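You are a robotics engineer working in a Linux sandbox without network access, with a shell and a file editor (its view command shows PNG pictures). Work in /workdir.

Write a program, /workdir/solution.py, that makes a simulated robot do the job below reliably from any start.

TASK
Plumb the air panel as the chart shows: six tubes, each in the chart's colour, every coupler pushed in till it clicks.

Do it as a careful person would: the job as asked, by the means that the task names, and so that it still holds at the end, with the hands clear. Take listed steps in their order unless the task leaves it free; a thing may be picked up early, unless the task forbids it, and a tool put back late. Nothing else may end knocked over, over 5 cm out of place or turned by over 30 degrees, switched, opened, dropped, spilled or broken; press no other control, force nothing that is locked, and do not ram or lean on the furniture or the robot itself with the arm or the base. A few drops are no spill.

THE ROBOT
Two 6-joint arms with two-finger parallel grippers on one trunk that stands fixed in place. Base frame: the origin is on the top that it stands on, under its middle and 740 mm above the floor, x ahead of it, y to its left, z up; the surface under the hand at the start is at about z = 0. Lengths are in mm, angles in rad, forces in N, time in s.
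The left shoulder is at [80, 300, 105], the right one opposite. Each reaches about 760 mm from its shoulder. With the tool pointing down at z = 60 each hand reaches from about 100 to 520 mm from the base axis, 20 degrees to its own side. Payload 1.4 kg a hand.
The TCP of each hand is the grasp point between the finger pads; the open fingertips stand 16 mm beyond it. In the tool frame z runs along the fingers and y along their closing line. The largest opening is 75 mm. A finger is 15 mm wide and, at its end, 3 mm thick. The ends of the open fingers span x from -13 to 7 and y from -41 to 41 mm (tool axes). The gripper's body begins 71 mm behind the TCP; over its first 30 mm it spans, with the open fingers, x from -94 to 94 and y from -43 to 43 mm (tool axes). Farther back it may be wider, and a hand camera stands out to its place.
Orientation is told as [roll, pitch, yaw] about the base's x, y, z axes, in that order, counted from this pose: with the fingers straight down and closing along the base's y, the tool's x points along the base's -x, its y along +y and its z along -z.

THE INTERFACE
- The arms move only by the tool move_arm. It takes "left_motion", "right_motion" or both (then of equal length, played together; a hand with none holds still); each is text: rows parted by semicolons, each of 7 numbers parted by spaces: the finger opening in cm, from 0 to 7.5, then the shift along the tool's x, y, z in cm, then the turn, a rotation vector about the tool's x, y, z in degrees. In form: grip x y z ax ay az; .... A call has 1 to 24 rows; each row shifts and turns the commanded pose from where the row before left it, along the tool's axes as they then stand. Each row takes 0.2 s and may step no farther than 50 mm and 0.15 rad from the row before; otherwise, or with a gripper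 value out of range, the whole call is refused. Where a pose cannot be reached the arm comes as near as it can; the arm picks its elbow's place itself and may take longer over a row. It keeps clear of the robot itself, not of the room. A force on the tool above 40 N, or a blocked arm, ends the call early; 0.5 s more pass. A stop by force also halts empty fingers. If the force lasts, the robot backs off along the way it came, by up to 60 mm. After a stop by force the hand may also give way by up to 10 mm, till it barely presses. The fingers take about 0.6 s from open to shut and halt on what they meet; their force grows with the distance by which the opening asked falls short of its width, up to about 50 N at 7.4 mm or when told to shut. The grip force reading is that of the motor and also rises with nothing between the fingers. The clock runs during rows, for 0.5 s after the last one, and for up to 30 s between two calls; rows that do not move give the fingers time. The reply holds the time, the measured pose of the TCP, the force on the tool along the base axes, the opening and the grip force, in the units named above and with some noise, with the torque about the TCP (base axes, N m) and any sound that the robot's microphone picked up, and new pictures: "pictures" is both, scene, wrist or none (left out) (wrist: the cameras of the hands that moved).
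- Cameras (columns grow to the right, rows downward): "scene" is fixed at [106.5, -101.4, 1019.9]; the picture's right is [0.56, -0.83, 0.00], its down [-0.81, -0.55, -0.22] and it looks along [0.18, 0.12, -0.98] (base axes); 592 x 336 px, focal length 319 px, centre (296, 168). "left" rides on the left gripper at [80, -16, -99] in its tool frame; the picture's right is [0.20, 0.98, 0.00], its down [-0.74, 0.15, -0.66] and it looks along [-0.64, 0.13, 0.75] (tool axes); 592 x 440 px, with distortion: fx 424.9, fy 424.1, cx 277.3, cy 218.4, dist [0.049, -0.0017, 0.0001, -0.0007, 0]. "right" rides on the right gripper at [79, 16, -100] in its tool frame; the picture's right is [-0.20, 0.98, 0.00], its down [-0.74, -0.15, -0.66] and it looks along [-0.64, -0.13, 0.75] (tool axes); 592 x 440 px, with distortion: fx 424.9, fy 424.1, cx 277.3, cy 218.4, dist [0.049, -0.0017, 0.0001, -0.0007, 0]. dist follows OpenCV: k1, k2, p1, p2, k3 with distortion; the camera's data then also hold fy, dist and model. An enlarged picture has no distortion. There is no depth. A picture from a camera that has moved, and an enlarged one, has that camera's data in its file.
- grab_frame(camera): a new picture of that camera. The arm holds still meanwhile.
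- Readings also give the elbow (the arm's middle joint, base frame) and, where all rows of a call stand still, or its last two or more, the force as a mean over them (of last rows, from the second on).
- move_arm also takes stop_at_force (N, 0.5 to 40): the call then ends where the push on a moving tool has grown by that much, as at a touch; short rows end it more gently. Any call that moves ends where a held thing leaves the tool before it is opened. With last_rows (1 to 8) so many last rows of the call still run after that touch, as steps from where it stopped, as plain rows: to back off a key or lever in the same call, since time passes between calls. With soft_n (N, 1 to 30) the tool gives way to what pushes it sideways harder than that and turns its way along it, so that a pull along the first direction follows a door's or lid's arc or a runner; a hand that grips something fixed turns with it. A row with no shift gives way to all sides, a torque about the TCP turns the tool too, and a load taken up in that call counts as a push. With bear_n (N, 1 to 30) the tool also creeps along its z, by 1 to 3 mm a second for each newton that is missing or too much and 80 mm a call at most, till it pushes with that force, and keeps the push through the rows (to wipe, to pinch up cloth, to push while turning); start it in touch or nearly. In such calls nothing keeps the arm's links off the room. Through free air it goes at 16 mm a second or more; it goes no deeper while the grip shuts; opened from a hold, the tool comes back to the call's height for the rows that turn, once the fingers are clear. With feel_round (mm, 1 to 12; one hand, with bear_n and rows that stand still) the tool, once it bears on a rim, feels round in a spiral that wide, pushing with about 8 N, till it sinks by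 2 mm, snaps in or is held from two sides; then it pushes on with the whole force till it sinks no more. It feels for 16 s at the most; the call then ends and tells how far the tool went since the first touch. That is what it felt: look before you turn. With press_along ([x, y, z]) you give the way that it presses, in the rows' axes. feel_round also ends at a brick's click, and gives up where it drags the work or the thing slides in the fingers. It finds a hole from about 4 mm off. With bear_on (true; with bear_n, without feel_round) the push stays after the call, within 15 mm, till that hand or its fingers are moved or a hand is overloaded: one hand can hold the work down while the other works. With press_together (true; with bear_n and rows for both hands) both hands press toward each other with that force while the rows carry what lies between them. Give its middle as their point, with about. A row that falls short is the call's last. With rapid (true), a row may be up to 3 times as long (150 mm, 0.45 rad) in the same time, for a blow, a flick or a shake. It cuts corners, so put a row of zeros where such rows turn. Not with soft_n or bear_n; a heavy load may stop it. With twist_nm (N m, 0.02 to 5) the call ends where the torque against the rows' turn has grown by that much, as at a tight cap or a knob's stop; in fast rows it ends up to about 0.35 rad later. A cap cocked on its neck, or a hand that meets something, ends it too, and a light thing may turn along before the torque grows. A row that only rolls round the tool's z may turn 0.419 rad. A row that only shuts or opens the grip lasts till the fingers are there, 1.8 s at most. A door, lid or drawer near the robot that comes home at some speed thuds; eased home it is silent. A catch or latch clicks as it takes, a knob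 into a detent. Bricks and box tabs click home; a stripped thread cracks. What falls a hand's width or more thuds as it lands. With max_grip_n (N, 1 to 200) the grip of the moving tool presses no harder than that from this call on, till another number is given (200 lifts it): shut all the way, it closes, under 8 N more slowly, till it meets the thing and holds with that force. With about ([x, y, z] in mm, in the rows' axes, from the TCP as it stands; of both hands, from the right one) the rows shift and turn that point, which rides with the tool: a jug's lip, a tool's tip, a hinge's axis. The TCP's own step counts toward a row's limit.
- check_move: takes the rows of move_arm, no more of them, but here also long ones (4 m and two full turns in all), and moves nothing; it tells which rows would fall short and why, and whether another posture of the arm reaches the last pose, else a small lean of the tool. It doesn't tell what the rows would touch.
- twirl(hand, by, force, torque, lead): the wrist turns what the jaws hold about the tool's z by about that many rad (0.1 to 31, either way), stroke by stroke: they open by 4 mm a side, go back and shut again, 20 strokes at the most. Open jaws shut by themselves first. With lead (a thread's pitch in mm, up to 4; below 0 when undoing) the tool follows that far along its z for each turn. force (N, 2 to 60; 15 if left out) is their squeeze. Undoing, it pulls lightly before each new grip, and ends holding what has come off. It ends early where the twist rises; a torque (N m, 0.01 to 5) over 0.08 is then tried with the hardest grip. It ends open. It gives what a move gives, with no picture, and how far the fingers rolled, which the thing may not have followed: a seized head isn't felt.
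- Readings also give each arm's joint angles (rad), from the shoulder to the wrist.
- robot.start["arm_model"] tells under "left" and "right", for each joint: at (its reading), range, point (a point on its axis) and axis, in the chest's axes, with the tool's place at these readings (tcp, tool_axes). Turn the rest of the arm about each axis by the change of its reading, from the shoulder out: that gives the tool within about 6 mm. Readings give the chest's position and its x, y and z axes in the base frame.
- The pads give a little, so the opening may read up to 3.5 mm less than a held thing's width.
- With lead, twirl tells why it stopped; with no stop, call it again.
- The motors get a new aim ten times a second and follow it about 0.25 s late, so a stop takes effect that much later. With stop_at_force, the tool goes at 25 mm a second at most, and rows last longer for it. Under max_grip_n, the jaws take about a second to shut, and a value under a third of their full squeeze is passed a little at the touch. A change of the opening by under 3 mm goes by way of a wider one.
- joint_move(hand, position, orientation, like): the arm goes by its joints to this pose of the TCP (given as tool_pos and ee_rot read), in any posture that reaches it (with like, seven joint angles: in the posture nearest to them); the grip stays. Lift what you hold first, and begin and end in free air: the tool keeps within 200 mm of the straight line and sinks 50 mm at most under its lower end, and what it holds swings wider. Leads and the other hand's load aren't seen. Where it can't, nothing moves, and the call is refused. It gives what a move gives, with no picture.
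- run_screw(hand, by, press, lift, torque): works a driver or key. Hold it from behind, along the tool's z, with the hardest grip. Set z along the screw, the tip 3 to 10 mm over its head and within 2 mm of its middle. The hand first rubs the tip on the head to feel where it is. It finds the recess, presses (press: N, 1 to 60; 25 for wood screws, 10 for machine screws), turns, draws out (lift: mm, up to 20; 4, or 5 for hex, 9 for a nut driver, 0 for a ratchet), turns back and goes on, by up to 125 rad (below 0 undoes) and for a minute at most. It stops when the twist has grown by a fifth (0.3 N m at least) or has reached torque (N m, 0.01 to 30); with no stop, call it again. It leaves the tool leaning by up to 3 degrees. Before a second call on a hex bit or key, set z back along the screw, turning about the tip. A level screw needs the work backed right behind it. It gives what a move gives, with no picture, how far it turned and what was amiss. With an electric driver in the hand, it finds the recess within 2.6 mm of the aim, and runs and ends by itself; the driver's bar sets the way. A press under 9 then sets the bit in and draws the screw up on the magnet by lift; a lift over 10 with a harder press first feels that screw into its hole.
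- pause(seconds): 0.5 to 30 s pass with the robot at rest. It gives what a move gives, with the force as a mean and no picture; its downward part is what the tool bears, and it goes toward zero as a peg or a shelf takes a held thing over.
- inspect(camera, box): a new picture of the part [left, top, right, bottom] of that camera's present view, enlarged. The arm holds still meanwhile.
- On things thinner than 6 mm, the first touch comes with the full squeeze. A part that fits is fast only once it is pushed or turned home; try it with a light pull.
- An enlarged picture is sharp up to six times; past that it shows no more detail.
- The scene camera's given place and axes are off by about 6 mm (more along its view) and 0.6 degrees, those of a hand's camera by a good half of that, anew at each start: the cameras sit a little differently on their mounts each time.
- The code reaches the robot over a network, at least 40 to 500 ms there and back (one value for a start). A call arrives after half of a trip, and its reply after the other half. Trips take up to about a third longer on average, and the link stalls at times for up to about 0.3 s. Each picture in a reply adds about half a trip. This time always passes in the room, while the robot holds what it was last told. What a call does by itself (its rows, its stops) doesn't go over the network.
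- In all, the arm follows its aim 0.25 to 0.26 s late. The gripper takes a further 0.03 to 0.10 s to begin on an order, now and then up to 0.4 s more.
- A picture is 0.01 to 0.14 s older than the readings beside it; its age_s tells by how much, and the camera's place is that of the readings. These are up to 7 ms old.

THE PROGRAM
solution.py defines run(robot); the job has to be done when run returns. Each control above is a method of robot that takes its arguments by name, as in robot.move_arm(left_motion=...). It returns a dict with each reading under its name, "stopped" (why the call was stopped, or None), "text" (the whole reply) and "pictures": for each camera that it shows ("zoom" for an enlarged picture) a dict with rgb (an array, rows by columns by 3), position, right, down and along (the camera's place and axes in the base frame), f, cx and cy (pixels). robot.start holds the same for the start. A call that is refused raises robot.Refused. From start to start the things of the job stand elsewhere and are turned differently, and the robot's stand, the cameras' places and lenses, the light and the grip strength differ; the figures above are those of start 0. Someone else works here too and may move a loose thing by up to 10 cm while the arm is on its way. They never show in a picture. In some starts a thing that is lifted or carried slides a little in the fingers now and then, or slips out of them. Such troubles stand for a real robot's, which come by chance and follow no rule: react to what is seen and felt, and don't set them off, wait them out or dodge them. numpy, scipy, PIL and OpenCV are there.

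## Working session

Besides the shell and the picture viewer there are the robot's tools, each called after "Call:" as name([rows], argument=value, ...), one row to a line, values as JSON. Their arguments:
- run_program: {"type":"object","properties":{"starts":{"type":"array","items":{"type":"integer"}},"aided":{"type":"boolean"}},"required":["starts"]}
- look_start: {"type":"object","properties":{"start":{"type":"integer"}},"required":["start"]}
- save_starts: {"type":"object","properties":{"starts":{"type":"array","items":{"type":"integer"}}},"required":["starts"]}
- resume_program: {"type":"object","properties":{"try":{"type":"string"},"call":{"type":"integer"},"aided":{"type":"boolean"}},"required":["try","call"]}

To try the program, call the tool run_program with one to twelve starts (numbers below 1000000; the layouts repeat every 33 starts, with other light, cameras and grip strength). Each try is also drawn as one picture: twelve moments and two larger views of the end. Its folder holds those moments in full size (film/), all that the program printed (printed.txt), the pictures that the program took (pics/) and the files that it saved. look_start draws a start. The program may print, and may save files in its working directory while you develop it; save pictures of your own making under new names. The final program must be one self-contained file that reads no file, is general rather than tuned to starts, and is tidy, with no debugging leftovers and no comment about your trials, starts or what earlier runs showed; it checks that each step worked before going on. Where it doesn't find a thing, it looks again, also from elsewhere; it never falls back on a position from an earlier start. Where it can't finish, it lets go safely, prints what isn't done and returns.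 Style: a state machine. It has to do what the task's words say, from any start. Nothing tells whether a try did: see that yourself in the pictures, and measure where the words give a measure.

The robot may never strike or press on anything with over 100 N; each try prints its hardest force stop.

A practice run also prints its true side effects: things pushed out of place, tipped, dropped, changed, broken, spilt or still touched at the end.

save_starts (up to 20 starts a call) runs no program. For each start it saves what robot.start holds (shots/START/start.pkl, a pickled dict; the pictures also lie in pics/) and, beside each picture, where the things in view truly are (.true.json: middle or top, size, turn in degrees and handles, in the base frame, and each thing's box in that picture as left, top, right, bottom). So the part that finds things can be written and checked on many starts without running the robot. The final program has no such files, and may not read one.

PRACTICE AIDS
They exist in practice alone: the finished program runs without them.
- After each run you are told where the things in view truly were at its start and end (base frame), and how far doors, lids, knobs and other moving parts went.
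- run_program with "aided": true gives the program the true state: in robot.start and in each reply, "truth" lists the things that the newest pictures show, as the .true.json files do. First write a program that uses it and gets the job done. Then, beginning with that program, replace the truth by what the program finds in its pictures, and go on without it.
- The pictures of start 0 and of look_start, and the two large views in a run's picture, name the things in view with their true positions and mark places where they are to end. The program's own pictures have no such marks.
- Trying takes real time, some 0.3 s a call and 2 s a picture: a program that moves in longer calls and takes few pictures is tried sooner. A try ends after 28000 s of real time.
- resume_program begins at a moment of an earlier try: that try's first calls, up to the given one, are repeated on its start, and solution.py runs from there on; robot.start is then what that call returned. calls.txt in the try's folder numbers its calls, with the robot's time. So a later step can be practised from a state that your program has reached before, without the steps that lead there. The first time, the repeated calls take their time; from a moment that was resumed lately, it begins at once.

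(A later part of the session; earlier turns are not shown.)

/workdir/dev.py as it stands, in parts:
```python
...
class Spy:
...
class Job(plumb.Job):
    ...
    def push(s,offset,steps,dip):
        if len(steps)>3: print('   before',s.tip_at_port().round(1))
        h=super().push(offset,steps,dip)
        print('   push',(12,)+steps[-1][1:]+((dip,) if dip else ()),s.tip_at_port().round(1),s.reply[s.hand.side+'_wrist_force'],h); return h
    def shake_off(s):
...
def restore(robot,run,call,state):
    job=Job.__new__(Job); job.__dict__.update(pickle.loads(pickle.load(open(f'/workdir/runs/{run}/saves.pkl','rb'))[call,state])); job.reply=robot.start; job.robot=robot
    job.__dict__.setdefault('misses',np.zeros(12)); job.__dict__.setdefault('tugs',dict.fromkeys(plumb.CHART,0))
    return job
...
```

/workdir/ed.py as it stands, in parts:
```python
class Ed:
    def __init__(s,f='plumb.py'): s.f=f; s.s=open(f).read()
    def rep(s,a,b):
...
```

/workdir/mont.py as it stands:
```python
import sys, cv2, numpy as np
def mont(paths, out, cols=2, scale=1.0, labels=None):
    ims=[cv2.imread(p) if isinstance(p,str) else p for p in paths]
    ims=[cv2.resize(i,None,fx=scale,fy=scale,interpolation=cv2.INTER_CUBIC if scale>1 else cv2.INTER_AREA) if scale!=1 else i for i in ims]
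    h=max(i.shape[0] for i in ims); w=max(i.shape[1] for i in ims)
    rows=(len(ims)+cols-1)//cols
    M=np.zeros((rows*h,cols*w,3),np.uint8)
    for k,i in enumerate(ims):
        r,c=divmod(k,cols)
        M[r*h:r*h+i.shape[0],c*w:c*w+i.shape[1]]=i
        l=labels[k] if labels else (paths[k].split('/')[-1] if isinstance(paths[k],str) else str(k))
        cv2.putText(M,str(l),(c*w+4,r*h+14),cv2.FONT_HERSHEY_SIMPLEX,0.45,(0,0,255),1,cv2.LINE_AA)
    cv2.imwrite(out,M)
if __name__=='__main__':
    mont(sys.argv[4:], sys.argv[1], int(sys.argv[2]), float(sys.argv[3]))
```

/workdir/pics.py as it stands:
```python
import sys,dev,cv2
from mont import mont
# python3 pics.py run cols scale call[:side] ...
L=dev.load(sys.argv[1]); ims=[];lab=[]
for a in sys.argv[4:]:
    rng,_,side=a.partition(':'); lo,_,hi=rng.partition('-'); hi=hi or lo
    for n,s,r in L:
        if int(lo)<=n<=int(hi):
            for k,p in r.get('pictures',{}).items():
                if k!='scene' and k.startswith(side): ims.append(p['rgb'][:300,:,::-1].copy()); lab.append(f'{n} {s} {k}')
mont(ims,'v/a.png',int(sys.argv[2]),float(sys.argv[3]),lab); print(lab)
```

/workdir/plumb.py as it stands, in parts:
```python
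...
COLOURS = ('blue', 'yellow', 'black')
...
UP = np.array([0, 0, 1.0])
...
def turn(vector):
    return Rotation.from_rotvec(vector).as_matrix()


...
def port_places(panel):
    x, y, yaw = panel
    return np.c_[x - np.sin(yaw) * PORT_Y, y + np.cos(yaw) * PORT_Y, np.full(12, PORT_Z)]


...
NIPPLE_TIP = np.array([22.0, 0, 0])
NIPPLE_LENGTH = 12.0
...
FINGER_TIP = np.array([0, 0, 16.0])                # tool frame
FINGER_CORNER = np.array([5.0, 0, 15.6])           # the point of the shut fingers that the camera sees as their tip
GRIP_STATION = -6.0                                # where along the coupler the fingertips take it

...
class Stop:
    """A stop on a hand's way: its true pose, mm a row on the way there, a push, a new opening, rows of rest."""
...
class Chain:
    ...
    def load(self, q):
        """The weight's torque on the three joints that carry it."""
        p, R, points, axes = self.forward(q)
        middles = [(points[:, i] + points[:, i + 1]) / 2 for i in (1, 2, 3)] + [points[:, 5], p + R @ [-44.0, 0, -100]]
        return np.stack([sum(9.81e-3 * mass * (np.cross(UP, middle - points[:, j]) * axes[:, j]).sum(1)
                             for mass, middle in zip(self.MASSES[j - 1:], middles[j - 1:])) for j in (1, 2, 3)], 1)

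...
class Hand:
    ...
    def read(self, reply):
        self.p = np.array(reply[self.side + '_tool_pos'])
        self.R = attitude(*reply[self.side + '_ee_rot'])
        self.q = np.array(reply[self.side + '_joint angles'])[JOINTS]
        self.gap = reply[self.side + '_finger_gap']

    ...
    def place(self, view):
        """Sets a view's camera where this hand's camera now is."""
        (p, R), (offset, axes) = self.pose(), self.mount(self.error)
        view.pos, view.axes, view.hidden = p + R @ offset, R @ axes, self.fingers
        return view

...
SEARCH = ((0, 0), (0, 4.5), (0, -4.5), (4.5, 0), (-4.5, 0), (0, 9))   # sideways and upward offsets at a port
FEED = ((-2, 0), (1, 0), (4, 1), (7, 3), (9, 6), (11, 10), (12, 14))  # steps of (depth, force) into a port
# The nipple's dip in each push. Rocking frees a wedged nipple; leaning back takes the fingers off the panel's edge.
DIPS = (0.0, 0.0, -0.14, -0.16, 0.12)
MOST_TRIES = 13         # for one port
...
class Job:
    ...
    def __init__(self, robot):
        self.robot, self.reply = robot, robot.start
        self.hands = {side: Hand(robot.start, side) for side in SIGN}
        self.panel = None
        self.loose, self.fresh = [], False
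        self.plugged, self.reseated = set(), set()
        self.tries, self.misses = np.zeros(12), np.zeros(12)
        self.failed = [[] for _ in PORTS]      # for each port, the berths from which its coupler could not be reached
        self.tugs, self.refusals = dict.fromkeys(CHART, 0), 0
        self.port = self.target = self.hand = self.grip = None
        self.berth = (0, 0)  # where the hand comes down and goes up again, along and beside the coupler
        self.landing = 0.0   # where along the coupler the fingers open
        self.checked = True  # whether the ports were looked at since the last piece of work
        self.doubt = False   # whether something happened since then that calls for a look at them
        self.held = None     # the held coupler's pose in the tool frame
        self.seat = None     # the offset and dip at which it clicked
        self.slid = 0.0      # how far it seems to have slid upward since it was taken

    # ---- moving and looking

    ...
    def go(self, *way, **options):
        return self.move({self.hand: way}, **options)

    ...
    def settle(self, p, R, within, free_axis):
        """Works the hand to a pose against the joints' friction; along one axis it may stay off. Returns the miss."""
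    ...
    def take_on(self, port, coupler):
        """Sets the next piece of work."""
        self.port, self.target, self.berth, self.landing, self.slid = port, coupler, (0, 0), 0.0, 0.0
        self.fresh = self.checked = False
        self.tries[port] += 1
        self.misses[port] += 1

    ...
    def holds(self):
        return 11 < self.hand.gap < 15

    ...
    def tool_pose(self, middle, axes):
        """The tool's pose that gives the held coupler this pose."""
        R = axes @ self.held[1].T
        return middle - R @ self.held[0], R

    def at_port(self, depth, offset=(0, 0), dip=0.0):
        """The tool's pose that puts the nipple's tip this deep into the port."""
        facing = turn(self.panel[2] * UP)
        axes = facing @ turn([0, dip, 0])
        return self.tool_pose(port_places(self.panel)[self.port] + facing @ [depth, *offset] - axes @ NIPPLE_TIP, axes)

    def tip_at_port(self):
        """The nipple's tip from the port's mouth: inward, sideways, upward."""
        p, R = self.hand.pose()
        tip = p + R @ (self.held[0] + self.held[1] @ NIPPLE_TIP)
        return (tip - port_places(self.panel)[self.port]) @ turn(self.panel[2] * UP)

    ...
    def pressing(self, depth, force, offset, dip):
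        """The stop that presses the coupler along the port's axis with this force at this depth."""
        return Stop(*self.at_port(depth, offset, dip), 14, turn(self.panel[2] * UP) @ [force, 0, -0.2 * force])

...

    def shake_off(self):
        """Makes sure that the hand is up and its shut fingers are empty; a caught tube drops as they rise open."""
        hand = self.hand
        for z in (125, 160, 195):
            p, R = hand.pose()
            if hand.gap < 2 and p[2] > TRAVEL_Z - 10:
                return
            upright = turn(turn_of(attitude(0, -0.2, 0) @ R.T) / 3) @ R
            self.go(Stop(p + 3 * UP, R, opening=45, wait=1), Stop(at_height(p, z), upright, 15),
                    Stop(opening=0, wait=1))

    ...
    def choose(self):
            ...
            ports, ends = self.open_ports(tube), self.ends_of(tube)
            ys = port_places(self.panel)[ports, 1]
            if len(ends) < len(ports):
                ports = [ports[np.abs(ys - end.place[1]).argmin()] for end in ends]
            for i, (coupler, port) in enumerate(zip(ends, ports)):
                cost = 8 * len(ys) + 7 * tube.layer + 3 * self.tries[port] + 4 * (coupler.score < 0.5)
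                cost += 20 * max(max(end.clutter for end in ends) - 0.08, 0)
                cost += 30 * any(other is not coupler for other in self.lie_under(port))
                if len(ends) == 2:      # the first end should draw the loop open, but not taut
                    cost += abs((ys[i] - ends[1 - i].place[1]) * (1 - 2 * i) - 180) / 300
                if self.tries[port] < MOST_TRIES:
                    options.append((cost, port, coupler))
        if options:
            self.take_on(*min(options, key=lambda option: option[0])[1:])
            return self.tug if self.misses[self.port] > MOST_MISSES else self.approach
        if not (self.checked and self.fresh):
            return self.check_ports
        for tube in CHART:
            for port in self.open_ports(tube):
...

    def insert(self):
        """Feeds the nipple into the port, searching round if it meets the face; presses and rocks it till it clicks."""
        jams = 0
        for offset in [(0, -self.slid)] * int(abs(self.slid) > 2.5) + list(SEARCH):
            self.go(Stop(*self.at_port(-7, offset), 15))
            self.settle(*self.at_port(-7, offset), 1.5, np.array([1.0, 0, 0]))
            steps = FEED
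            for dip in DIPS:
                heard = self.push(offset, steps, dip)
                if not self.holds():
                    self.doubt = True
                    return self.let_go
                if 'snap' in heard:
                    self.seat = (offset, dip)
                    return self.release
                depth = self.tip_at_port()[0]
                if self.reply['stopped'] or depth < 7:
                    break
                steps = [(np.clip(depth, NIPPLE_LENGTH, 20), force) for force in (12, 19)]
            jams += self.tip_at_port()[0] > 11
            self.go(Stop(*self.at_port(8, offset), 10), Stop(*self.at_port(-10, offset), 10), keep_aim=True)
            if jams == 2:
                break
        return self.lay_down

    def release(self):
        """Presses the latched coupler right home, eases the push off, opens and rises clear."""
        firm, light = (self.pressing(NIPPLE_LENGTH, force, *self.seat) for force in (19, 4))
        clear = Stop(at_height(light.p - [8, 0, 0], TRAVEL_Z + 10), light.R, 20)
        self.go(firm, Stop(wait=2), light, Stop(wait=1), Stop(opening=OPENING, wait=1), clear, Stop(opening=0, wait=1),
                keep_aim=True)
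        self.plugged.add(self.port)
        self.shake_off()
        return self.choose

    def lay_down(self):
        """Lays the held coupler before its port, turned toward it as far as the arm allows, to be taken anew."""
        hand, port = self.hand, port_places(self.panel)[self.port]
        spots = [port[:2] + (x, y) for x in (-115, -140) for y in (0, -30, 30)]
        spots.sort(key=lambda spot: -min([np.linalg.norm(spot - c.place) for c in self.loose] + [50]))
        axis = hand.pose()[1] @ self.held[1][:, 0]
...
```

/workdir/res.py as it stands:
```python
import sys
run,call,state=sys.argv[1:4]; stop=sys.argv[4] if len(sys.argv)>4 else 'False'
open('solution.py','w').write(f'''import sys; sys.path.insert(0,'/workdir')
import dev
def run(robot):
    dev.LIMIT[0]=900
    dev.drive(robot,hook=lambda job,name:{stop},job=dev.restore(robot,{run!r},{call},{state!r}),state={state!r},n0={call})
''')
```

```bash
cd /workdir && sed -n 14,52p runs/035_start324/log.txt | cut -c1-130; sed -n 68,103p runs/035_start324/log.txt | cut -c1-130 | head -14; python3 pics.py 035_start324 3 1.0 100-114 148-149 
```

```text
[109 t=199] carry 
   held [-3.   0.  14.6] slid -1.5
   T [386.0, 72.0, 39.0] 0.0 92
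[110 t=202] insert 
   before [-6.3 -0.1  0.2]
   push (12, 14) [11.4 -4.3 -1.2] [-15.8, 6.6, 4.5] 
   push (12, 19) [14.2 -5.8 -1.4] [-26.5, 1.7, 0.0] 
   push (12, 19, -0.14) [17.3 -4.9 -0.7] [-19.9, 3.5, 7.2] 
   push (12, 19, -0.16) [17.5 -4.9 -1. ] [-25.8, -1.6, 6.8] 
   push (12, 19, 0.12) [11.7 -8.7  0.6] [-27.3, 7.9, 7.7] 
   before [-6.2  0.4  5.2]
   push (12, 14) [ 9.3 -4.3  5. ] [-15.4, 4.8, 6.2] 
   >> call 120 stopped in row 3 (right hand): the force on the tool passed its limit at 40 N (the readings are from after the stop
   push (12, 19) [ 3.5 -5.8 -3.7] [-2.2, -1.5, -1.7] 
   before [-5.9 -0.  -4.6]
   push (12, 14) [10.2 -3.6 -5.1] [-20.8, -0.7, 8.2] 
   push (12, 19) [12.  -5.  -4.8] [-21.2, 3.9, 11.3] 
   push (12, 19, -0.14) [12.5 -5.3 -3.8] [-26.8, 1.0, 14.1] 
   push (12, 19, -0.16) [16.  -5.1 -1.6] [-23.0, -2.8, 9.5] 
   push (12, 19, 0.12) [10.9 -8.8 -2.3] [-25.1, 6.2, 14.1] 
   before [-7.5  4.1  0.4]
   push (12, 14) [ 9.3 -0.3 -0. ] [-19.0, -1.1, 4.7] 
   push (12, 19) [12.6 -5.1 -2.1] [-25.7, -3.3, 2.9] 
   push (12, 19, -0.14) [17.  -4.6 -0.7] [-22.3, -2.2, 5.4] 
   push (12, 19, -0.16) [17.4 -4.8 -0.8] [-21.5, 0.2, 7.4] 
   push (12, 19, 0.12) [10.1 -7.5 -1. ] [-29.5, 3.3, 8.9] 
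   before [-6.6 -4.   0.1]
   push (12, 14) [11.8 -4.7 -1.3] [-14.6, 7.0, 4.2] 
   push (12, 19) [14.1 -5.8 -0.8] [-19.6, 9.6, 6.4] 
   push (12, 19, -0.14) [17.3 -5.6 -0.6] [-25.0, -1.7, 3.8] 
   push (12, 19, -0.16) [18.  -5.8 -0.7] [-21.8, 5.7, 10.9] 
   push (12, 19, 0.12) [ 11.  -10.6  -0.9] [-33.9, 1.2, 3.8] 
[143 t=262] lay_down 
[145 t=264] let_go 
   shake 13.1 [322.  64.  94.]
[147 t=270] scan 
stock al352,432/-26(0.95,0.01) al323,374/-23(0.93,0.01) ul379,278/6(0.87,0.02) ul388,214/6(0.91,0.03) ur247,178/-27(0.54,0.10) lr3
stock al352,433/-25(0.97,0.00) al323,376/-26(0.96,0.00) ul380,279/6(0.94,0.02) ul388,214/6(0.91,0.03) ur247,178/-27(0.54,0.10) lr3
stock al352,433/-25(0.97,0.00) al323,376/-26(0.96,0.00) ul380,279/6(0.94,0.02) ul388,214/6(0.91,0.03) ur247,178/-27(0.54,0.10) lr3
   held [-3.5 -0.  16. ] slid 0.5
   T [387.0, 70.0, 43.0] 0.0 84
[175 t=318] insert 
   before [-9.3 -0.8 -1.5]
   push (12, 14) [ 9.6 -2.4 -1.7] [-15.6, -2.5, -0.2] 
   push (12, 19) [10.7 -1.7 -1.6] [-20.6, -3.1, 0.3] 
   push (12, 19, -0.14) [10.  -2.  -1.5] [-23.9, -0.2, 2.1] 
   push (12, 19, -0.16) [ 9.8 -1.6 -1.7] [-23.8, -0.2, 5.0] 
   push (12, 19, 0.12) [10.9 -1.2 -1.2] [-24.0, -1.4, -1.3] 
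   before [-6.1  0.1  5.1]
   push (12, 14) [7.4 2.  4.7] [-16.9, -0.9, 4.1] 
   push (12, 19) [10.3  1.8  5.8] [-22.3, -1.5, 4.4] 
   push (12, 19, -0.14) [9.5 3.  4.5] [-22.6, 0.2, 6.5] 
   push (12, 19, -0.16) [9.7 3.5 4.2] [-24.2, 2.5, 5.0] 
['100 approach right', '102 approach right', '104 approach right', '110 carry right', '148 scan right', '148 scan left', '149 scan right', '149 scan left']
```

View /workdir/v/a.png

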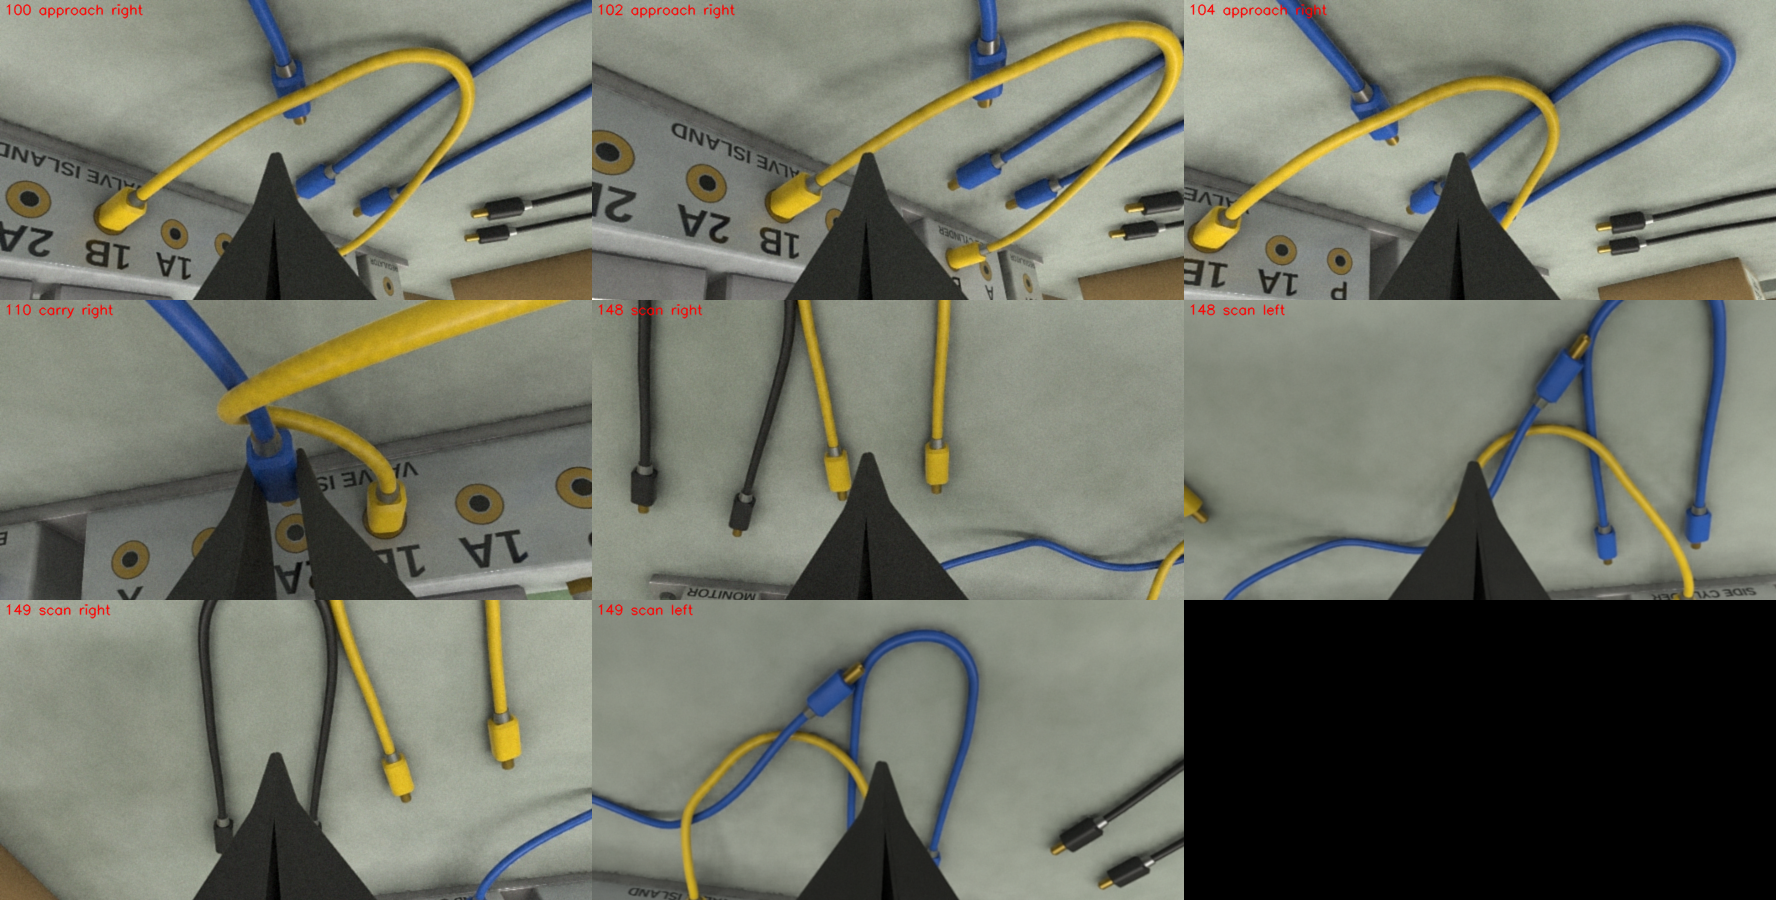

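```bash
cd /workdir && cat > solution.py <<'E'
import sys; sys.path.insert(0,'/workdir')
import dev,numpy as np
from plumb import *
def run(robot):
    j=dev.restore(robot,'035_start324',110,'insert'); j.robot=dev.Spy(robot)
    def show(tag,heard):
        r=robot.grab_frame(camera='right'); t=min((t for t in r['truth'] if t['name']=='blue coupler'),key=lambda t:np.linalg.norm(np.array(t['centre'])-[430,70,40]))
        F=np.array(j.reply['right_wrist_force']);T=np.array(j.reply['right_torque'])
        print(tag,j.tip_at_port().round(1),F,T,'h%.0f'%(1000*T[1]/min(F[0],-3)),'T',t['centre'],t['yaw']+90,t['tilt'],heard)
        return 'snap' in heard
    def pose(depth,offset,dip,yaw):
        facing=turn(j.panel[2]*UP); axes=facing@turn([0,0,yaw])@turn([0,dip,0])
        return j.tool_pose(port_places(j.panel)[j.port]+facing@[depth,*offset]-axes@NIPPLE_TIP,axes)
    def push(depth,force,offset=(0,0),dip=0,yaw=0):
        h=j.go(*[Stop(*pose(depth,offset,dip,yaw),14,np.array([f,0,-0.2*f])) for f in (12,force)],keep_aim=True)
        return show((depth,force,offset,dip,yaw),h)
    j.go(Stop(*j.at_port(-7),15)); j.settle(*j.at_port(-7),1.5,np.array([1.0,0,0])); show('before','')
    show('feed',j.go(*[j.pressing(d,f,(0,0),0) for d,f in FEED],keep_aim=True))
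    for a in ((12,19,(0,0),0,0),(14,19,(0,0),-0.14,0),(17,19,(0,0),-0.14,0),(17,19,(0,0),-0.14,0.12),(17,19,(0,0),-0.14,-0.12),(17,19,(-4,0),-0.14,0),(17,19,(-4,3),-0.14,0),(17,19,(-4,3),-0.25,0),(17,26,(-4,3),-0.2,0)):
        if push(*a): break
E
```

```text
(no output)
```

Call:
resume_program(try="035_start324", call=110, aided=true)

```text
start 324: the program ran to its end; ended at 223 s after 22 calls; force stops 0; side effects: ap blue3 tube a is still touched; picture: runs/036_start324/film.png
truly, at the start (base frame, mm): black air tube middle [243.0, 454.0, 4.0]; black coupler middle [351.0, 436.0, 7.0], turned -117.0 degrees; black coupler middle [322.0, 379.0, 7.0], turned -117.0 degrees; blue air tube middle [280.0, 235.0, 4.0]; blue coupler middle [378.0, 282.0, 7.0], turned -82.0 degrees; blue coupler middle [387.0, 218.0, 7.0], turned -82.0 degrees; yellow air tube middle [247.0, 108.0, 6.0]; yellow coupler middle [346.0, 163.0, 7.0], turned -73.0 degrees; yellow coupler middle [349.0, 105.0, 7.0], turned -73.0 degrees; blue air tube middle [253.0, 38.0, 6.0]; blue coupler middle [356.0, 63.0, 7.0], turned -95.0 degrees; blue coupler middle [359.0, 0.0, 7.0], turned -96.0 degrees; yellow air tube middle [209.0, -132.0, 4.0]; yellow coupler middle [302.0, -76.0, 7.0], turned -76.0 degrees; yellow coupler middle [318.0, -138.0, 7.0], turned -76.0 degrees; black air tube middle [255.0, -212.0, 4.0]
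truly, at the end (base frame, mm): black air tube middle [243.0, 454.0, 4.0]; black coupler middle [351.0, 436.0, 7.0], turned -117.0 degrees; black coupler middle [322.0, 379.0, 7.0], turned -117.0 degrees; blue air tube middle [280.0, 235.0, 4.0]; blue coupler middle [378.0, 282.0, 7.0], turned -82.0 degrees; blue coupler middle [387.0, 218.0, 7.0], turned -82.0 degrees; yellow air tube middle [353.0, 155.0, 30.0]; yellow coupler middle [435.0, 270.0, 40.0], turned -89.0 degrees; yellow coupler middle [434.0, 110.0, 40.0], turned -89.0 degrees; blue air tube middle [337.0, 1.0, 18.0]; blue coupler middle [431.0, 70.0, 36.0], turned -88.0 degrees; blue coupler middle [434.0, -90.0, 40.0], turned -91.0 degrees; yellow air tube middle [209.0, -132.0, 4.0]; yellow coupler middle [302.0, -76.0, 7.0], turned -76.0 degrees; yellow coupler middle [318.0, -138.0, 7.0], turned -76.0 degrees; black air tube middle [255.0, -212.0, 4.0]
before [-6.9  0.1  1.1] [-2.4 -1.5 -1.6] [ 0.01 -0.01 -0.02] h3 T [413.0, 70.0, 43.0] 0.0 93 
feed [12.2 -4.4 -1.6] [-19.5   3.9   3.2] [-0.28 -0.57 -0.23] h29 T [426.0, 70.0, 40.0] 0.0 91 
(12, 19, (0, 0), 0, 0) [14.3 -5.6 -1.5] [-27.1  -0.1  -0.4] [-0.29 -0.7  -0.22] h26 T [426.0, 70.0, 40.0] 0.0 91 
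(14, 19, (0, 0), -0.14, 0) [17.3 -4.8 -0.6] [-23.2  -0.3   5.2] [-0.02  0.14 -0.07] h-6 T [431.0, 70.0, 37.0] 1.0 98 
(17, 19, (0, 0), -0.14, 0) [18.  -5.6 -0.7] [-28.3   1.1   5.7] [ 0.12 -0.68 -0.22] h24 T [431.0, 70.0, 37.0] 1.0 98 
(17, 19, (0, 0), -0.14, 0.12) [17.9 -5.3 -0.6] [-30.7   3.1   7.3] [-0.33 -1.02 -0.53] h33 T [430.0, 68.0, 37.0] 7.0 99 
(17, 19, (0, 0), -0.14, -0.12) [16.3 -6.4 -0.9] [-26.9  -2.5   6.5] [ 0.44 -0.66  0.26] h25 T [429.0, 72.0, 37.0] -5.0 97 
(17, 19, (-4, 0), -0.14, 0) [18.4 -6.1 -0.8] [-30.8  -1.3   3.3] [ 0.02 -0.89 -0.31] h29 T [430.0, 70.0, 37.0] 1.0 98 
(17, 19, (-4, 3), -0.14, 0) [18.  -5.8  0.2] [-24.5   2.1   3.5] [ 0.04 -0.42 -0.2 ] h17 T [430.0, 70.0, 37.0] 1.0 98 
(17, 19, (-4, 3), -0.25, 0) [17.4 -5.3  1. ] [-21.7   2.1   8.7] [0.05 0.18 0.  ] h-8 T [431.0, 70.0, 35.0] 2.0 104 
(17, 26, (-4, 3), -0.2, 0) [20.6 -7.8  0.7] [-31.5   2.5   8.3] [ 0.06  0.1  -0.01] h-3 T [431.0, 70.0, 36.0] 2.0 102
```

```bash
cd /workdir && cat > a_.py <<'E'
import pickle,sys,numpy as np,re,glob,os,collections
from plumb import *
R=pickle.load(open('pushes.pkl','rb')); by=collections.defaultdict(list)
for r in R: by[r['run']].append(r)
out=[]
for run,rs in by.items():
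    L=pickle.load(open(f'runs/{run}/log.pkl','rb')); S=pickle.load(open(f'runs/{run}/saves.pkl','rb')); byn={n:(s,x) for n,s,x in L}
    for r in rs:
        s,x=byn.get(r['call'],(None,None))
        if s!='carry' or not x.get('truth') or not r['P']: continue
        d=pickle.loads(S[r['call'],'insert']); h=d['hand']; h.read(x); p,Rm=h.pose()
        T=[t for t in x['truth'] if t['name']==COLOURS[d['target'].colour]+' coupler']
        if not T: continue
        t=min(T,key=lambda t:np.linalg.norm(t['centre']-p)); c=np.array(t['centre'],float)
        if np.linalg.norm(c-p)>35: continue
        tips=p+Rm@FINGER_TIP; model=p+Rm@d['held'][0]
        n,tip,F,Tq,snap=r['P'][0]
        out.append((run,r['call'],r['side'],*(tips-c)[[0,2]],*(tips-model)[[0,2]],t['tilt'],d['slid'],1000*Tq[1]/min(F[0],-3),len(r['P']),r['P'][-1][4],r['grip'][0],tip[0],-F[0]))
pickle.dump(out,open('stations.pkl','wb'))
A=np.array([o[3:] for o in out],float); print(len(A),A.mean(0).round(1),A.std(0).round(1))
print('true station bins: n, edge contact, multi, failed, first depth')
for lo in range(-14,6,2):
    m=(A[:,0]>=lo)&(A[:,0]<lo+2)
    if m.any(): print(lo,m.sum(),(A[m,6]>15).sum(),(A[m,7]>1).sum(),(A[m,8]==0).sum(),A[m,10].mean().round(1))
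print('true z bins')
for lo in range(-10,8,2):
    m=(A[:,1]>=lo)&(A[:,1]<lo+2)
    if m.any(): print(lo,m.sum(),(A[m,6]>15).sum(),(A[m,7]>1).sum(),(A[m,8]==0).sum())
X=np.c_[A[:,2],A[:,3],A[:,5],np.ones(len(A))]
for k in (0,1):
    w=np.linalg.lstsq(X,A[:,k],rcond=None)[0]; print(w.round(2),np.std(A[:,k]-X@w).round(2))
E
python3 a_.py
```

```text
793 [-3.6 -3.6 -5.8 -3.2 91.   0.  -7.4  1.3  1.  -0.5 16.1 14.7] [ 8.7  1.3  1.1  0.9  1.7  1.1 12.8  1.3  0.1  0.   2.4  2.8]
true station bins: n, edge contact, multi, failed, first depth
-14 54 2 3 0 16.3
-12 48 1 1 0 16.2
-10 49 2 5 0 16.2
-8 43 5 4 0 15.8
-6 64 3 7 0 15.8
-4 82 4 8 2 16.5
-2 86 7 5 4 16.6
0 55 3 5 1 16.2
2 49 1 6 2 16.0
4 57 2 4 0 16.1
true z bins
-10 2 0 2 2
-8 10 0 0 0
-6 286 11 13 1
-4 420 23 38 6
-2 65 5 7 0
0 5 0 1 1
2 3 0 2 0
4 1 0 0 0
[ 1.49 -0.74 -0.79  2.68] 8.52
[ 0.08  0.88 -0.31 -0.26] 0.91
```

```bash
cd /workdir && python3 - <<'E'
s=open('a_.py').read()
s=s.replace("    for r in rs:\n","""    seat=[t['centre'][0] for n,s_,x in L[-12:] for t in (x.get('truth') or []) if 'coupler' in t['name'] and abs(t['centre'][2]-40)<1.5 and t['centre'][0]>415]
    if len(seat)<4: continue
    face=np.percentile(seat,70)+10
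    for r in rs:\n""")
s=s.replace("        if np.linalg.norm(c-p)>35","        c[0]+=port_places(d['panel'])[d['port'],0]-face\n        if np.linalg.norm(c-p)>35")
open('a_.py','w').write(s)
E
python3 a_.py
```

```text
808 [-5.2 -3.6 -5.8 -3.2 91.   0.  -7.5  1.3  1.  -0.5 16.1 14.7] [ 2.1  1.3  1.1  0.9  1.7  1.1 12.7  1.3  0.1  0.   2.4  2.8]
true station bins: n, edge contact, multi, failed, first depth
-14 4 0 0 0 10.4
-12 3 0 1 0 10.3
-10 39 0 8 0 12.7
-8 233 1 10 0 15.3
-6 333 3 6 0 16.6
-4 142 14 14 1 17.3
-2 41 18 14 2 17.5
0 6 2 5 2 13.8
2 4 1 3 3 14.7
4 2 0 2 2 16.8
true z bins
-10 2 0 2 2
-8 10 0 0 0
-6 295 11 13 1
-4 426 23 38 6
-2 65 5 7 0
0 5 0 1 1
2 3 0 2 0
4 1 0 0 0
[ 0.8   0.19 -0.21  0.1 ] 1.86
[ 0.08  0.88 -0.32 -0.26] 0.91
```

```bash
cd /workdir && python3 - <<'E'
s=open('solution.py').read()
a=s.index("    for a in (")
s=s[:a]+'''    push(14,19,(0,0),-0.14,0)
    p,R=j.hand.pose(); d=j.tip_at_port()
    light=Stop(*pose(d[0]-3,(0,0),-0.14,0),14,np.array([4.0,0,0]))
    back=Stop(light.p-[9,0,0],light.R,10)
    j.go(light,Stop(wait=1),keep_aim=True); show('eased','')
    j.go(Stop(opening=19,wait=1),back,Stop(wait=1),Stop(opening=0,wait=2),keep_aim=True); show('regripped','')
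    print(j.hand.gap)
    j.held=(j.held[0]+j.held[1]@[7,0,0],j.held[1])
    for a in ((12,8,(0,0),0,0),(12,14,(0,0),0,0),(12,19,(0,0),0,0),(14,19,(0,0),0,0)):
        if push(*a): break
'''
open('solution.py','w').write(s)
E
```

```text
(no output)
```

Call:
resume_program(try="035_start324", call=110, aided=true)

```text
start 324: the program ran to its end; ended at 220 s after 18 calls; force stops 0; side effects: ap blue3 tube a is still touched; picture: runs/037_start324/film.png
truly, at the start (base frame, mm): black air tube middle [243.0, 454.0, 4.0]; black coupler middle [351.0, 436.0, 7.0], turned -117.0 degrees; black coupler middle [322.0, 379.0, 7.0], turned -117.0 degrees; blue air tube middle [280.0, 235.0, 4.0]; blue coupler middle [378.0, 282.0, 7.0], turned -82.0 degrees; blue coupler middle [387.0, 218.0, 7.0], turned -82.0 degrees; yellow air tube middle [247.0, 108.0, 6.0]; yellow coupler middle [346.0, 163.0, 7.0], turned -73.0 degrees; yellow coupler middle [349.0, 105.0, 7.0], turned -73.0 degrees; blue air tube middle [253.0, 38.0, 6.0]; blue coupler middle [356.0, 63.0, 7.0], turned -95.0 degrees; blue coupler middle [359.0, 0.0, 7.0], turned -96.0 degrees; yellow air tube middle [209.0, -132.0, 4.0]; yellow coupler middle [302.0, -76.0, 7.0], turned -76.0 degrees; yellow coupler middle [318.0, -138.0, 7.0], turned -76.0 degrees; black air tube middle [255.0, -212.0, 4.0]
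truly, at the end (base frame, mm): black air tube middle [243.0, 454.0, 4.0]; black coupler middle [351.0, 436.0, 7.0], turned -117.0 degrees; black coupler middle [322.0, 379.0, 7.0], turned -117.0 degrees; blue air tube middle [280.0, 235.0, 4.0]; blue coupler middle [378.0, 282.0, 7.0], turned -82.0 degrees; blue coupler middle [387.0, 218.0, 7.0], turned -82.0 degrees; yellow air tube middle [351.0, 156.0, 38.0]; yellow coupler middle [435.0, 270.0, 40.0], turned -89.0 degrees; yellow coupler middle [434.0, 110.0, 40.0], turned -89.0 degrees; blue air tube middle [337.0, 2.0, 24.0]; blue coupler middle [430.0, 70.0, 42.0], turned -90.0 degrees; blue coupler middle [434.0, -90.0, 40.0], turned -91.0 degrees; yellow air tube middle [209.0, -132.0, 4.0]; yellow coupler middle [318.0, -138.0, 7.0], turned -76.0 degrees; black air tube middle [255.0, -212.0, 4.0]; black coupler middle [364.0, -203.0, 7.0], turned -102.0 degrees
before [-6.9 -0.2  0.8] [-2.9 -2.2 -1.6] [ 0.01  0.   -0.02] h-0 T [413.0, 70.0, 42.0] 0.0 92 
feed [12.3 -4.5 -1.9] [-18.8   5.2   5.9] [-0.42 -0.53 -0.25] h28 T [426.0, 70.0, 40.0] 0.0 91 
(14, 19, (0, 0), -0.14, 0) [17.3 -4.9 -0.3] [-19.    2.2   5.6] [-0.03  0.16  0.07] h-8 T [430.0, 70.0, 37.0] 1.0 99 
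eased [12.  -0.7 -0.3] [-3.3  2.3  0.8] [ 0.04  0.23 -0.03] h-70 T [430.0, 70.0, 37.0] 1.0 99 
regripped [ 6.1  0.7 -0.1] [0.6 2.  1. ] [-0.04  0.05  0.03] h-17 T [430.0, 70.0, 39.0] 1.0 92 
13.1
(12, 8, (0, 0), 0, 0) [16.8 -2.5  0.1] [-4.9  3.9 -1. ] [-0.03 -0.13 -0.01] h27 T [430.0, 70.0, 42.0] 1.0 84 
(12, 14, (0, 0), 0, 0) [20.  -4.5 -0.2] [-17.4   0.9  -1.3] [-0.1  -0.57 -0.18] h33 T [430.0, 70.0, 42.0] 1.0 84 
(12, 19, (0, 0), 0, 0) [21.5 -6.  -0.5] [-26.3  -1.5  -1.8] [-0.16 -0.84 -0.29] h32 T [430.0, 70.0, 42.0] 0.0 84 
(14, 19, (0, 0), 0, 0) [21.1 -5.8 -0.6] [-26.4  -1.1   0.8] [ 0.34 -0.9   0.  ] h34 T [430.0, 70.0, 42.0] 0.0 83
```

```bash
cd /workdir && python3 - <<'E'
s=open('plumb.py').read()
s=s.replace("GRIP_STATION = -6.0 ","GRIP_STATION = -7.5 ")
s=s.replace("DIPS = (0.0, 0.0, -0.14, -0.16, 0.12)","DIPS = (0.0, 0.0, -0.14, 0.12)")
a=s.index('    def insert(self):'); b=s.index('    def release(self):')
s=s[:a]+'''    def insert(self):
        """Feeds the nipple into the port, searching round if it meets the face; presses and rocks it till it clicks."""
        jams = 0
        for offset in [(0, -self.slid)] * int(abs(self.slid) > 2.5) + list(SEARCH):
            self.go(Stop(*self.at_port(-7, offset), 15))
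            self.settle(*self.at_port(-7, offset), 1.5, np.array([1.0, 0, 0]))
            steps, on_edge = FEED, False
            for dip in DIPS:
                heard, self.seat = self.push(offset, steps, dip), (offset, dip)
                if not self.holds():
                    self.doubt = True
                    return self.let_go
                if 'snap' in heard:
                    return self.release
                depth = self.tip_at_port()[0]
                if self.reply['stopped'] or depth < 7:
                    break
                if on_edge and dip < 0 and self.push_height() < 8 and not self.retaken:
                    return self.retake
                on_edge |= self.push_height() > 16
                steps = [(np.clip(depth, NIPPLE_LENGTH, 20), force) for force in (12, 19)]
            jams += self.tip_at_port()[0] > 11
            self.go(Stop(*self.at_port(8, offset), 10), Stop(*self.at_port(-10, offset), 10), keep_aim=True)
            if jams == 2:
                break
        return self.lay_down

    def retake(self):
        """Lets a coupler that is wedged half in right itself in the port, and takes it again, leaning farther back."""
        light = self.pressing(NIPPLE_LENGTH, 4, *self.seat)
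        self.go(light, Stop(wait=1), Stop(opening=19, wait=1), Stop(light.p - [6, 0, 0], light.R, 10),
                Stop(opening=0, wait=2), keep_aim=True)
        if not self.holds():
            self.doubt = True
            return self.let_go
        (p, R), facing = self.hand.pose(), turn(self.panel[2] * UP)
        middle = port_places(self.panel)[self.port] + facing @ ([7, 0, 0] - NIPPLE_TIP)
        self.held, self.slid, self.retaken = (R.T @ (middle - p) * [1, 0, 1], R.T @ facing), 0.0, True
        return self.insert

'''+s[b:]
s=s.replace('''    def shake_off(self):''','''    def push_height(self):
        """How far above the TCP the push is borne: below it at the nipple, well above it at the panel's upper edge."""
        force, torque = (self.reply[self.hand.side + name] for name in ('_wrist_force', '_torque'))
        return 1000 * torque[1] / min(force[0], -10)

    def shake_off(self):''')
s=s.replace('''        self.seat = None     # the offset and dip at which it clicked
''','''        self.seat = None     # the offset and dip of the last push
''')
s=s.replace('''        self.slid = 0.0      # how far it seems to have slid upward since it was taken
''','''        self.slid = 0.0      # how far it seems to have slid upward since it was taken
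        self.retaken = False
''')
s=s.replace("self.fresh = self.checked = False","self.fresh = self.checked = self.retaken = False")
open('plumb.py','w').write(s)
d=open('dev.py').read()
d=d.replace("job.__dict__.setdefault('misses',np.zeros(12));","job.__dict__.setdefault('retaken',False); job.__dict__.setdefault('misses',np.zeros(12));")
d=d.replace("s.reply[s.hand.side+'_wrist_force'],h); return h","s.reply[s.hand.side+'_wrist_force'],'h%d'%s.push_height(),h); return h")
open('dev.py','w').write(d)
E
python3 res.py 035_start324 110 insert "name in ('release','let_go')"
```

```text
(no output)
```

Call:
resume_program(try="035_start324", call=110, aided=true)

```text
start 324: the program ran to its end; ended at 222 s after 10 calls; force stops 0; side effects: none; picture: runs/038_start324/film.png
truly, at the start (base frame, mm): black air tube middle [243.0, 454.0, 4.0]; black coupler middle [351.0, 436.0, 7.0], turned -117.0 degrees; black coupler middle [322.0, 379.0, 7.0], turned -117.0 degrees; blue air tube middle [280.0, 235.0, 4.0]; blue coupler middle [378.0, 282.0, 7.0], turned -82.0 degrees; blue coupler middle [387.0, 218.0, 7.0], turned -82.0 degrees; yellow air tube middle [247.0, 108.0, 6.0]; yellow coupler middle [346.0, 163.0, 7.0], turned -73.0 degrees; yellow coupler middle [349.0, 105.0, 7.0], turned -73.0 degrees; blue air tube middle [253.0, 38.0, 6.0]; blue coupler middle [356.0, 63.0, 7.0], turned -95.0 degrees; blue coupler middle [359.0, 0.0, 7.0], turned -96.0 degrees; yellow air tube middle [209.0, -132.0, 4.0]; yellow coupler middle [302.0, -76.0, 7.0], turned -76.0 degrees; yellow coupler middle [318.0, -138.0, 7.0], turned -76.0 degrees; black air tube middle [255.0, -212.0, 4.0]
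truly, at the end (base frame, mm): black air tube middle [243.0, 454.0, 4.0]; black coupler middle [351.0, 436.0, 7.0], turned -117.0 degrees; black coupler middle [322.0, 379.0, 7.0], turned -117.0 degrees; blue air tube middle [280.0, 235.0, 4.0]; blue coupler middle [378.0, 282.0, 7.0], turned -82.0 degrees; blue coupler middle [387.0, 218.0, 7.0], turned -82.0 degrees; yellow air tube middle [352.0, 155.0, 34.0]; yellow coupler middle [435.0, 270.0, 40.0], turned -89.0 degrees; yellow coupler middle [434.0, 110.0, 40.0], turned -89.0 degrees; blue air tube middle [338.0, 2.0, 21.0]; blue coupler middle [434.0, 70.0, 40.0], turned -91.0 degrees; blue coupler middle [434.0, -90.0, 40.0], turned -91.0 degrees; yellow air tube middle [209.0, -132.0, 4.0]; yellow coupler middle [302.0, -76.0, 7.0], turned -76.0 degrees; yellow coupler middle [318.0, -138.0, 7.0], turned -76.0 degrees; black air tube middle [255.0, -212.0, 4.0]
RESULT plugged 4 tries [0.  0.  1.  0.  0.  1.  3.  0.  0.  1.1 0.  0. ] calls 120 t 222.3 cpu 0
```

```bash
cd /workdir && cat runs/038_start324/log.txt; python3 res.py 033_start324 41 insert "name in ('release','let_go')"
```

```text
[110 t=202] insert 
   before [-6.8  0.   0.3]
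   push (12, 14) [12.7 -4.9 -1.5] [-19.3, 3.1, 2.2] h30 
   push (12, 19) [14.4 -5.9 -0.9] [-21.5, 9.1, 4.9] h24 
   push (12, 19, -0.14) [17.5 -5.1 -0.7] [-23.4, -2.4, 3.0] h-6 
[114 t=209] retake 
[115 t=212] insert 
   before [-4.4  0.2  0. ]
   push (12, 14) [16.9 -4.3  0.3] [-19.1, -0.4, 1.1] h26 
   push (12, 19) [18.6 -6.6  0.2] [-23.6, 7.5, 7.2] h32 
   push (12, 19, -0.14) [20.  -5.7  0.9] [-25.4, 1.7, 11.3] h-4 snap
[119 t=218] release 
plugged 2A
RESULT plugged 4 tries [0.  0.  1.  0.  0.  1.  3.  0.  0.  1.1 0.  0. ] calls 120 t 222.3 cpu 0
```

Call:
resume_program(try="033_start324", call=41, aided=true)

```text
start 324: the program ran to its end; ended at 97 s after 9 calls; force stops 0; side effects: none; picture: runs/039_start324/film.png
truly, at the start (base frame, mm): black air tube middle [243.0, 454.0, 4.0]; black coupler middle [351.0, 436.0, 7.0], turned -117.0 degrees; black coupler middle [322.0, 379.0, 7.0], turned -117.0 degrees; blue air tube middle [280.0, 235.0, 4.0]; blue coupler middle [378.0, 282.0, 7.0], turned -82.0 degrees; blue coupler middle [387.0, 218.0, 7.0], turned -82.0 degrees; yellow air tube middle [247.0, 108.0, 6.0]; yellow coupler middle [346.0, 163.0, 7.0], turned -73.0 degrees; yellow coupler middle [349.0, 105.0, 7.0], turned -73.0 degrees; blue air tube middle [253.0, 38.0, 6.0]; blue coupler middle [356.0, 63.0, 7.0], turned -95.0 degrees; blue coupler middle [359.0, 0.0, 7.0], turned -96.0 degrees; yellow air tube middle [209.0, -132.0, 4.0]; yellow coupler middle [302.0, -76.0, 7.0], turned -76.0 degrees; yellow coupler middle [318.0, -138.0, 7.0], turned -76.0 degrees; black air tube middle [255.0, -212.0, 4.0]
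truly, at the end (base frame, mm): black air tube middle [243.0, 454.0, 4.0]; black coupler middle [351.0, 436.0, 7.0], turned -117.0 degrees; black coupler middle [322.0, 379.0, 7.0], turned -117.0 degrees; blue air tube middle [280.0, 235.0, 4.0]; blue coupler middle [378.0, 282.0, 7.0], turned -82.0 degrees; blue coupler middle [387.0, 218.0, 7.0], turned -82.0 degrees; yellow air tube middle [342.0, 169.0, 31.0]; yellow coupler middle [435.0, 270.0, 40.0], turned -90.0 degrees; yellow coupler middle [435.0, 110.0, 40.0], turned -90.0 degrees; blue air tube middle [347.0, 21.0, 22.0]; blue coupler middle [429.0, 72.0, 12.0], turned -116.0 degrees; blue coupler middle [435.0, -90.0, 40.0], turned -90.0 degrees; yellow air tube middle [209.0, -132.0, 4.0]; yellow coupler middle [302.0, -76.0, 7.0], turned -76.0 degrees; black air tube middle [255.0, -212.0, 4.0]; black coupler middle [364.0, -203.0, 7.0], turned -102.0 degrees
RESULT plugged 3 tries [0.  0.  1.  0.  0.  1.  0.  0.  0.  1.1 0.  0. ] calls 50 t 97.2 cpu 0
```

```bash
cd /workdir && cat runs/039_start324/log.txt
```

```text
[41 t=78] insert 
   before [-6.7  0.4 -0.5]
   push (12, 14) [14.4 -1.9 -1.5] [-19.2, -0.4, -2.0] h30 
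   push (12, 19) [15.3 -2.9 -1.3] [-25.7, 0.4, 0.5] h28 
   push (12, 19, -0.14) [17.8 -2.5  0.3] [-19.5, -0.6, 0.9] h-9 
[45 t=85] retake 
[46 t=89] insert 
   before [-9.7 -1.4 -0.9]
   push (12, 14) [12.3 -2.5  0.5] [-16.1, 1.7, 4.8] h5 snap
[49 t=93] release 
plugged END A
RESULT plugged 3 tries [0.  0.  1.  0.  0.  1.  0.  0.  0.  1.1 0.  0. ] calls 50 t 97.2 cpu 0
```

```bash
cd /workdir && python3 - <<'E'
s=open('plumb.py').read()
s=s.replace("Stop(light.p - [6, 0, 0], light.R, 10)","Stop(light.p - [8, 0, 0], light.R, 10)")
s=s.replace('''                if len(ends) == 2:      # the first end should draw the loop open, but not taut
                    cost += abs((ys[i] - ends[1 - i].place[1]) * (1 - 2 * i) - 180) / 300
''','''                if len(ends) == 2:      # the first end should draw the loop open, not taut, nor shove the other ahead
                    x, y = ends[1 - i].place
                    cost += abs((ys[i] - y) * (1 - 2 * i) - 180) / 300 + max(x - coupler.place[0] - 35, 0) / 20
''')
open('plumb.py','w').write(s)
E
python3 res.py 033_start324 35 choose "{6,9}<=job.plugged"
```

```text
(no output)
```

Call:
resume_program(try="033_start324", call=35, aided=true)

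```text
start 324: the program ran to its end; ended at 115 s after 26 calls; force stops 0; side effects: none; picture: runs/040_start324/film.png
truly, at the start (base frame, mm): black air tube middle [243.0, 454.0, 4.0]; black coupler middle [351.0, 436.0, 7.0], turned -117.0 degrees; black coupler middle [322.0, 379.0, 7.0], turned -117.0 degrees; blue air tube middle [280.0, 235.0, 4.0]; blue coupler middle [378.0, 282.0, 7.0], turned -82.0 degrees; blue coupler middle [387.0, 218.0, 7.0], turned -82.0 degrees; yellow air tube middle [247.0, 108.0, 6.0]; yellow coupler middle [346.0, 163.0, 7.0], turned -73.0 degrees; yellow coupler middle [349.0, 105.0, 7.0], turned -73.0 degrees; blue air tube middle [253.0, 38.0, 6.0]; blue coupler middle [356.0, 63.0, 7.0], turned -95.0 degrees; blue coupler middle [359.0, 0.0, 7.0], turned -96.0 degrees; yellow air tube middle [209.0, -132.0, 4.0]; yellow coupler middle [302.0, -76.0, 7.0], turned -76.0 degrees; yellow coupler middle [318.0, -138.0, 7.0], turned -76.0 degrees; black air tube middle [255.0, -212.0, 4.0]
truly, at the end (base frame, mm): black air tube middle [243.0, 454.0, 4.0]; black coupler middle [351.0, 436.0, 7.0], turned -117.0 degrees; black coupler middle [322.0, 379.0, 7.0], turned -117.0 degrees; blue air tube middle [280.0, 235.0, 4.0]; blue coupler middle [378.0, 282.0, 7.0], turned -82.0 degrees; blue coupler middle [387.0, 218.0, 7.0], turned -82.0 degrees; yellow air tube middle [343.0, 168.0, 28.0]; yellow coupler middle [435.0, 270.0, 40.0], turned -90.0 degrees; yellow coupler middle [435.0, 110.0, 40.0], turned -90.0 degrees; blue air tube middle [348.0, 20.0, 23.0]; blue coupler middle [435.0, 70.0, 40.0], turned -91.0 degrees; blue coupler middle [434.0, -90.0, 40.0], turned -91.0 degrees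; yellow air tube middle [209.0, -132.0, 4.0]; yellow coupler middle [302.0, -76.0, 7.0], turned -76.0 degrees; black air tube middle [255.0, -212.0, 4.0]; black coupler middle [364.0, -203.0, 7.0], turned -102.0 degrees
RESULT plugged 4 tries [0.  0.  1.  0.  0.  1.  1.  0.  0.  1.1 0.  0. ] calls 61 t 114.9 cpu 2
```

```bash
cd /workdir && ALL=1 python3 brief.py 040_start324 | sed 's/ stock \(.*\) stock / stock /' | cut -c1-260
```

```text
===== 040_start324
[35 t=66] 2A H383,35/-58(0.78,0.04)(-0.47,-0.4)dip9l G(0,-14,0) z-0.4 g12.8 s-0.5 P14:17,1,1 h0 snap OK
[46 t=88] END A H337,-5/-51 H338,-5/-51 G z1.3 g13.0 s-2.0 P14:17,-1,1 h-2 P19:18,-2,0 h36 P19, -0.14:20,-1,2 h-10 snap OK
```

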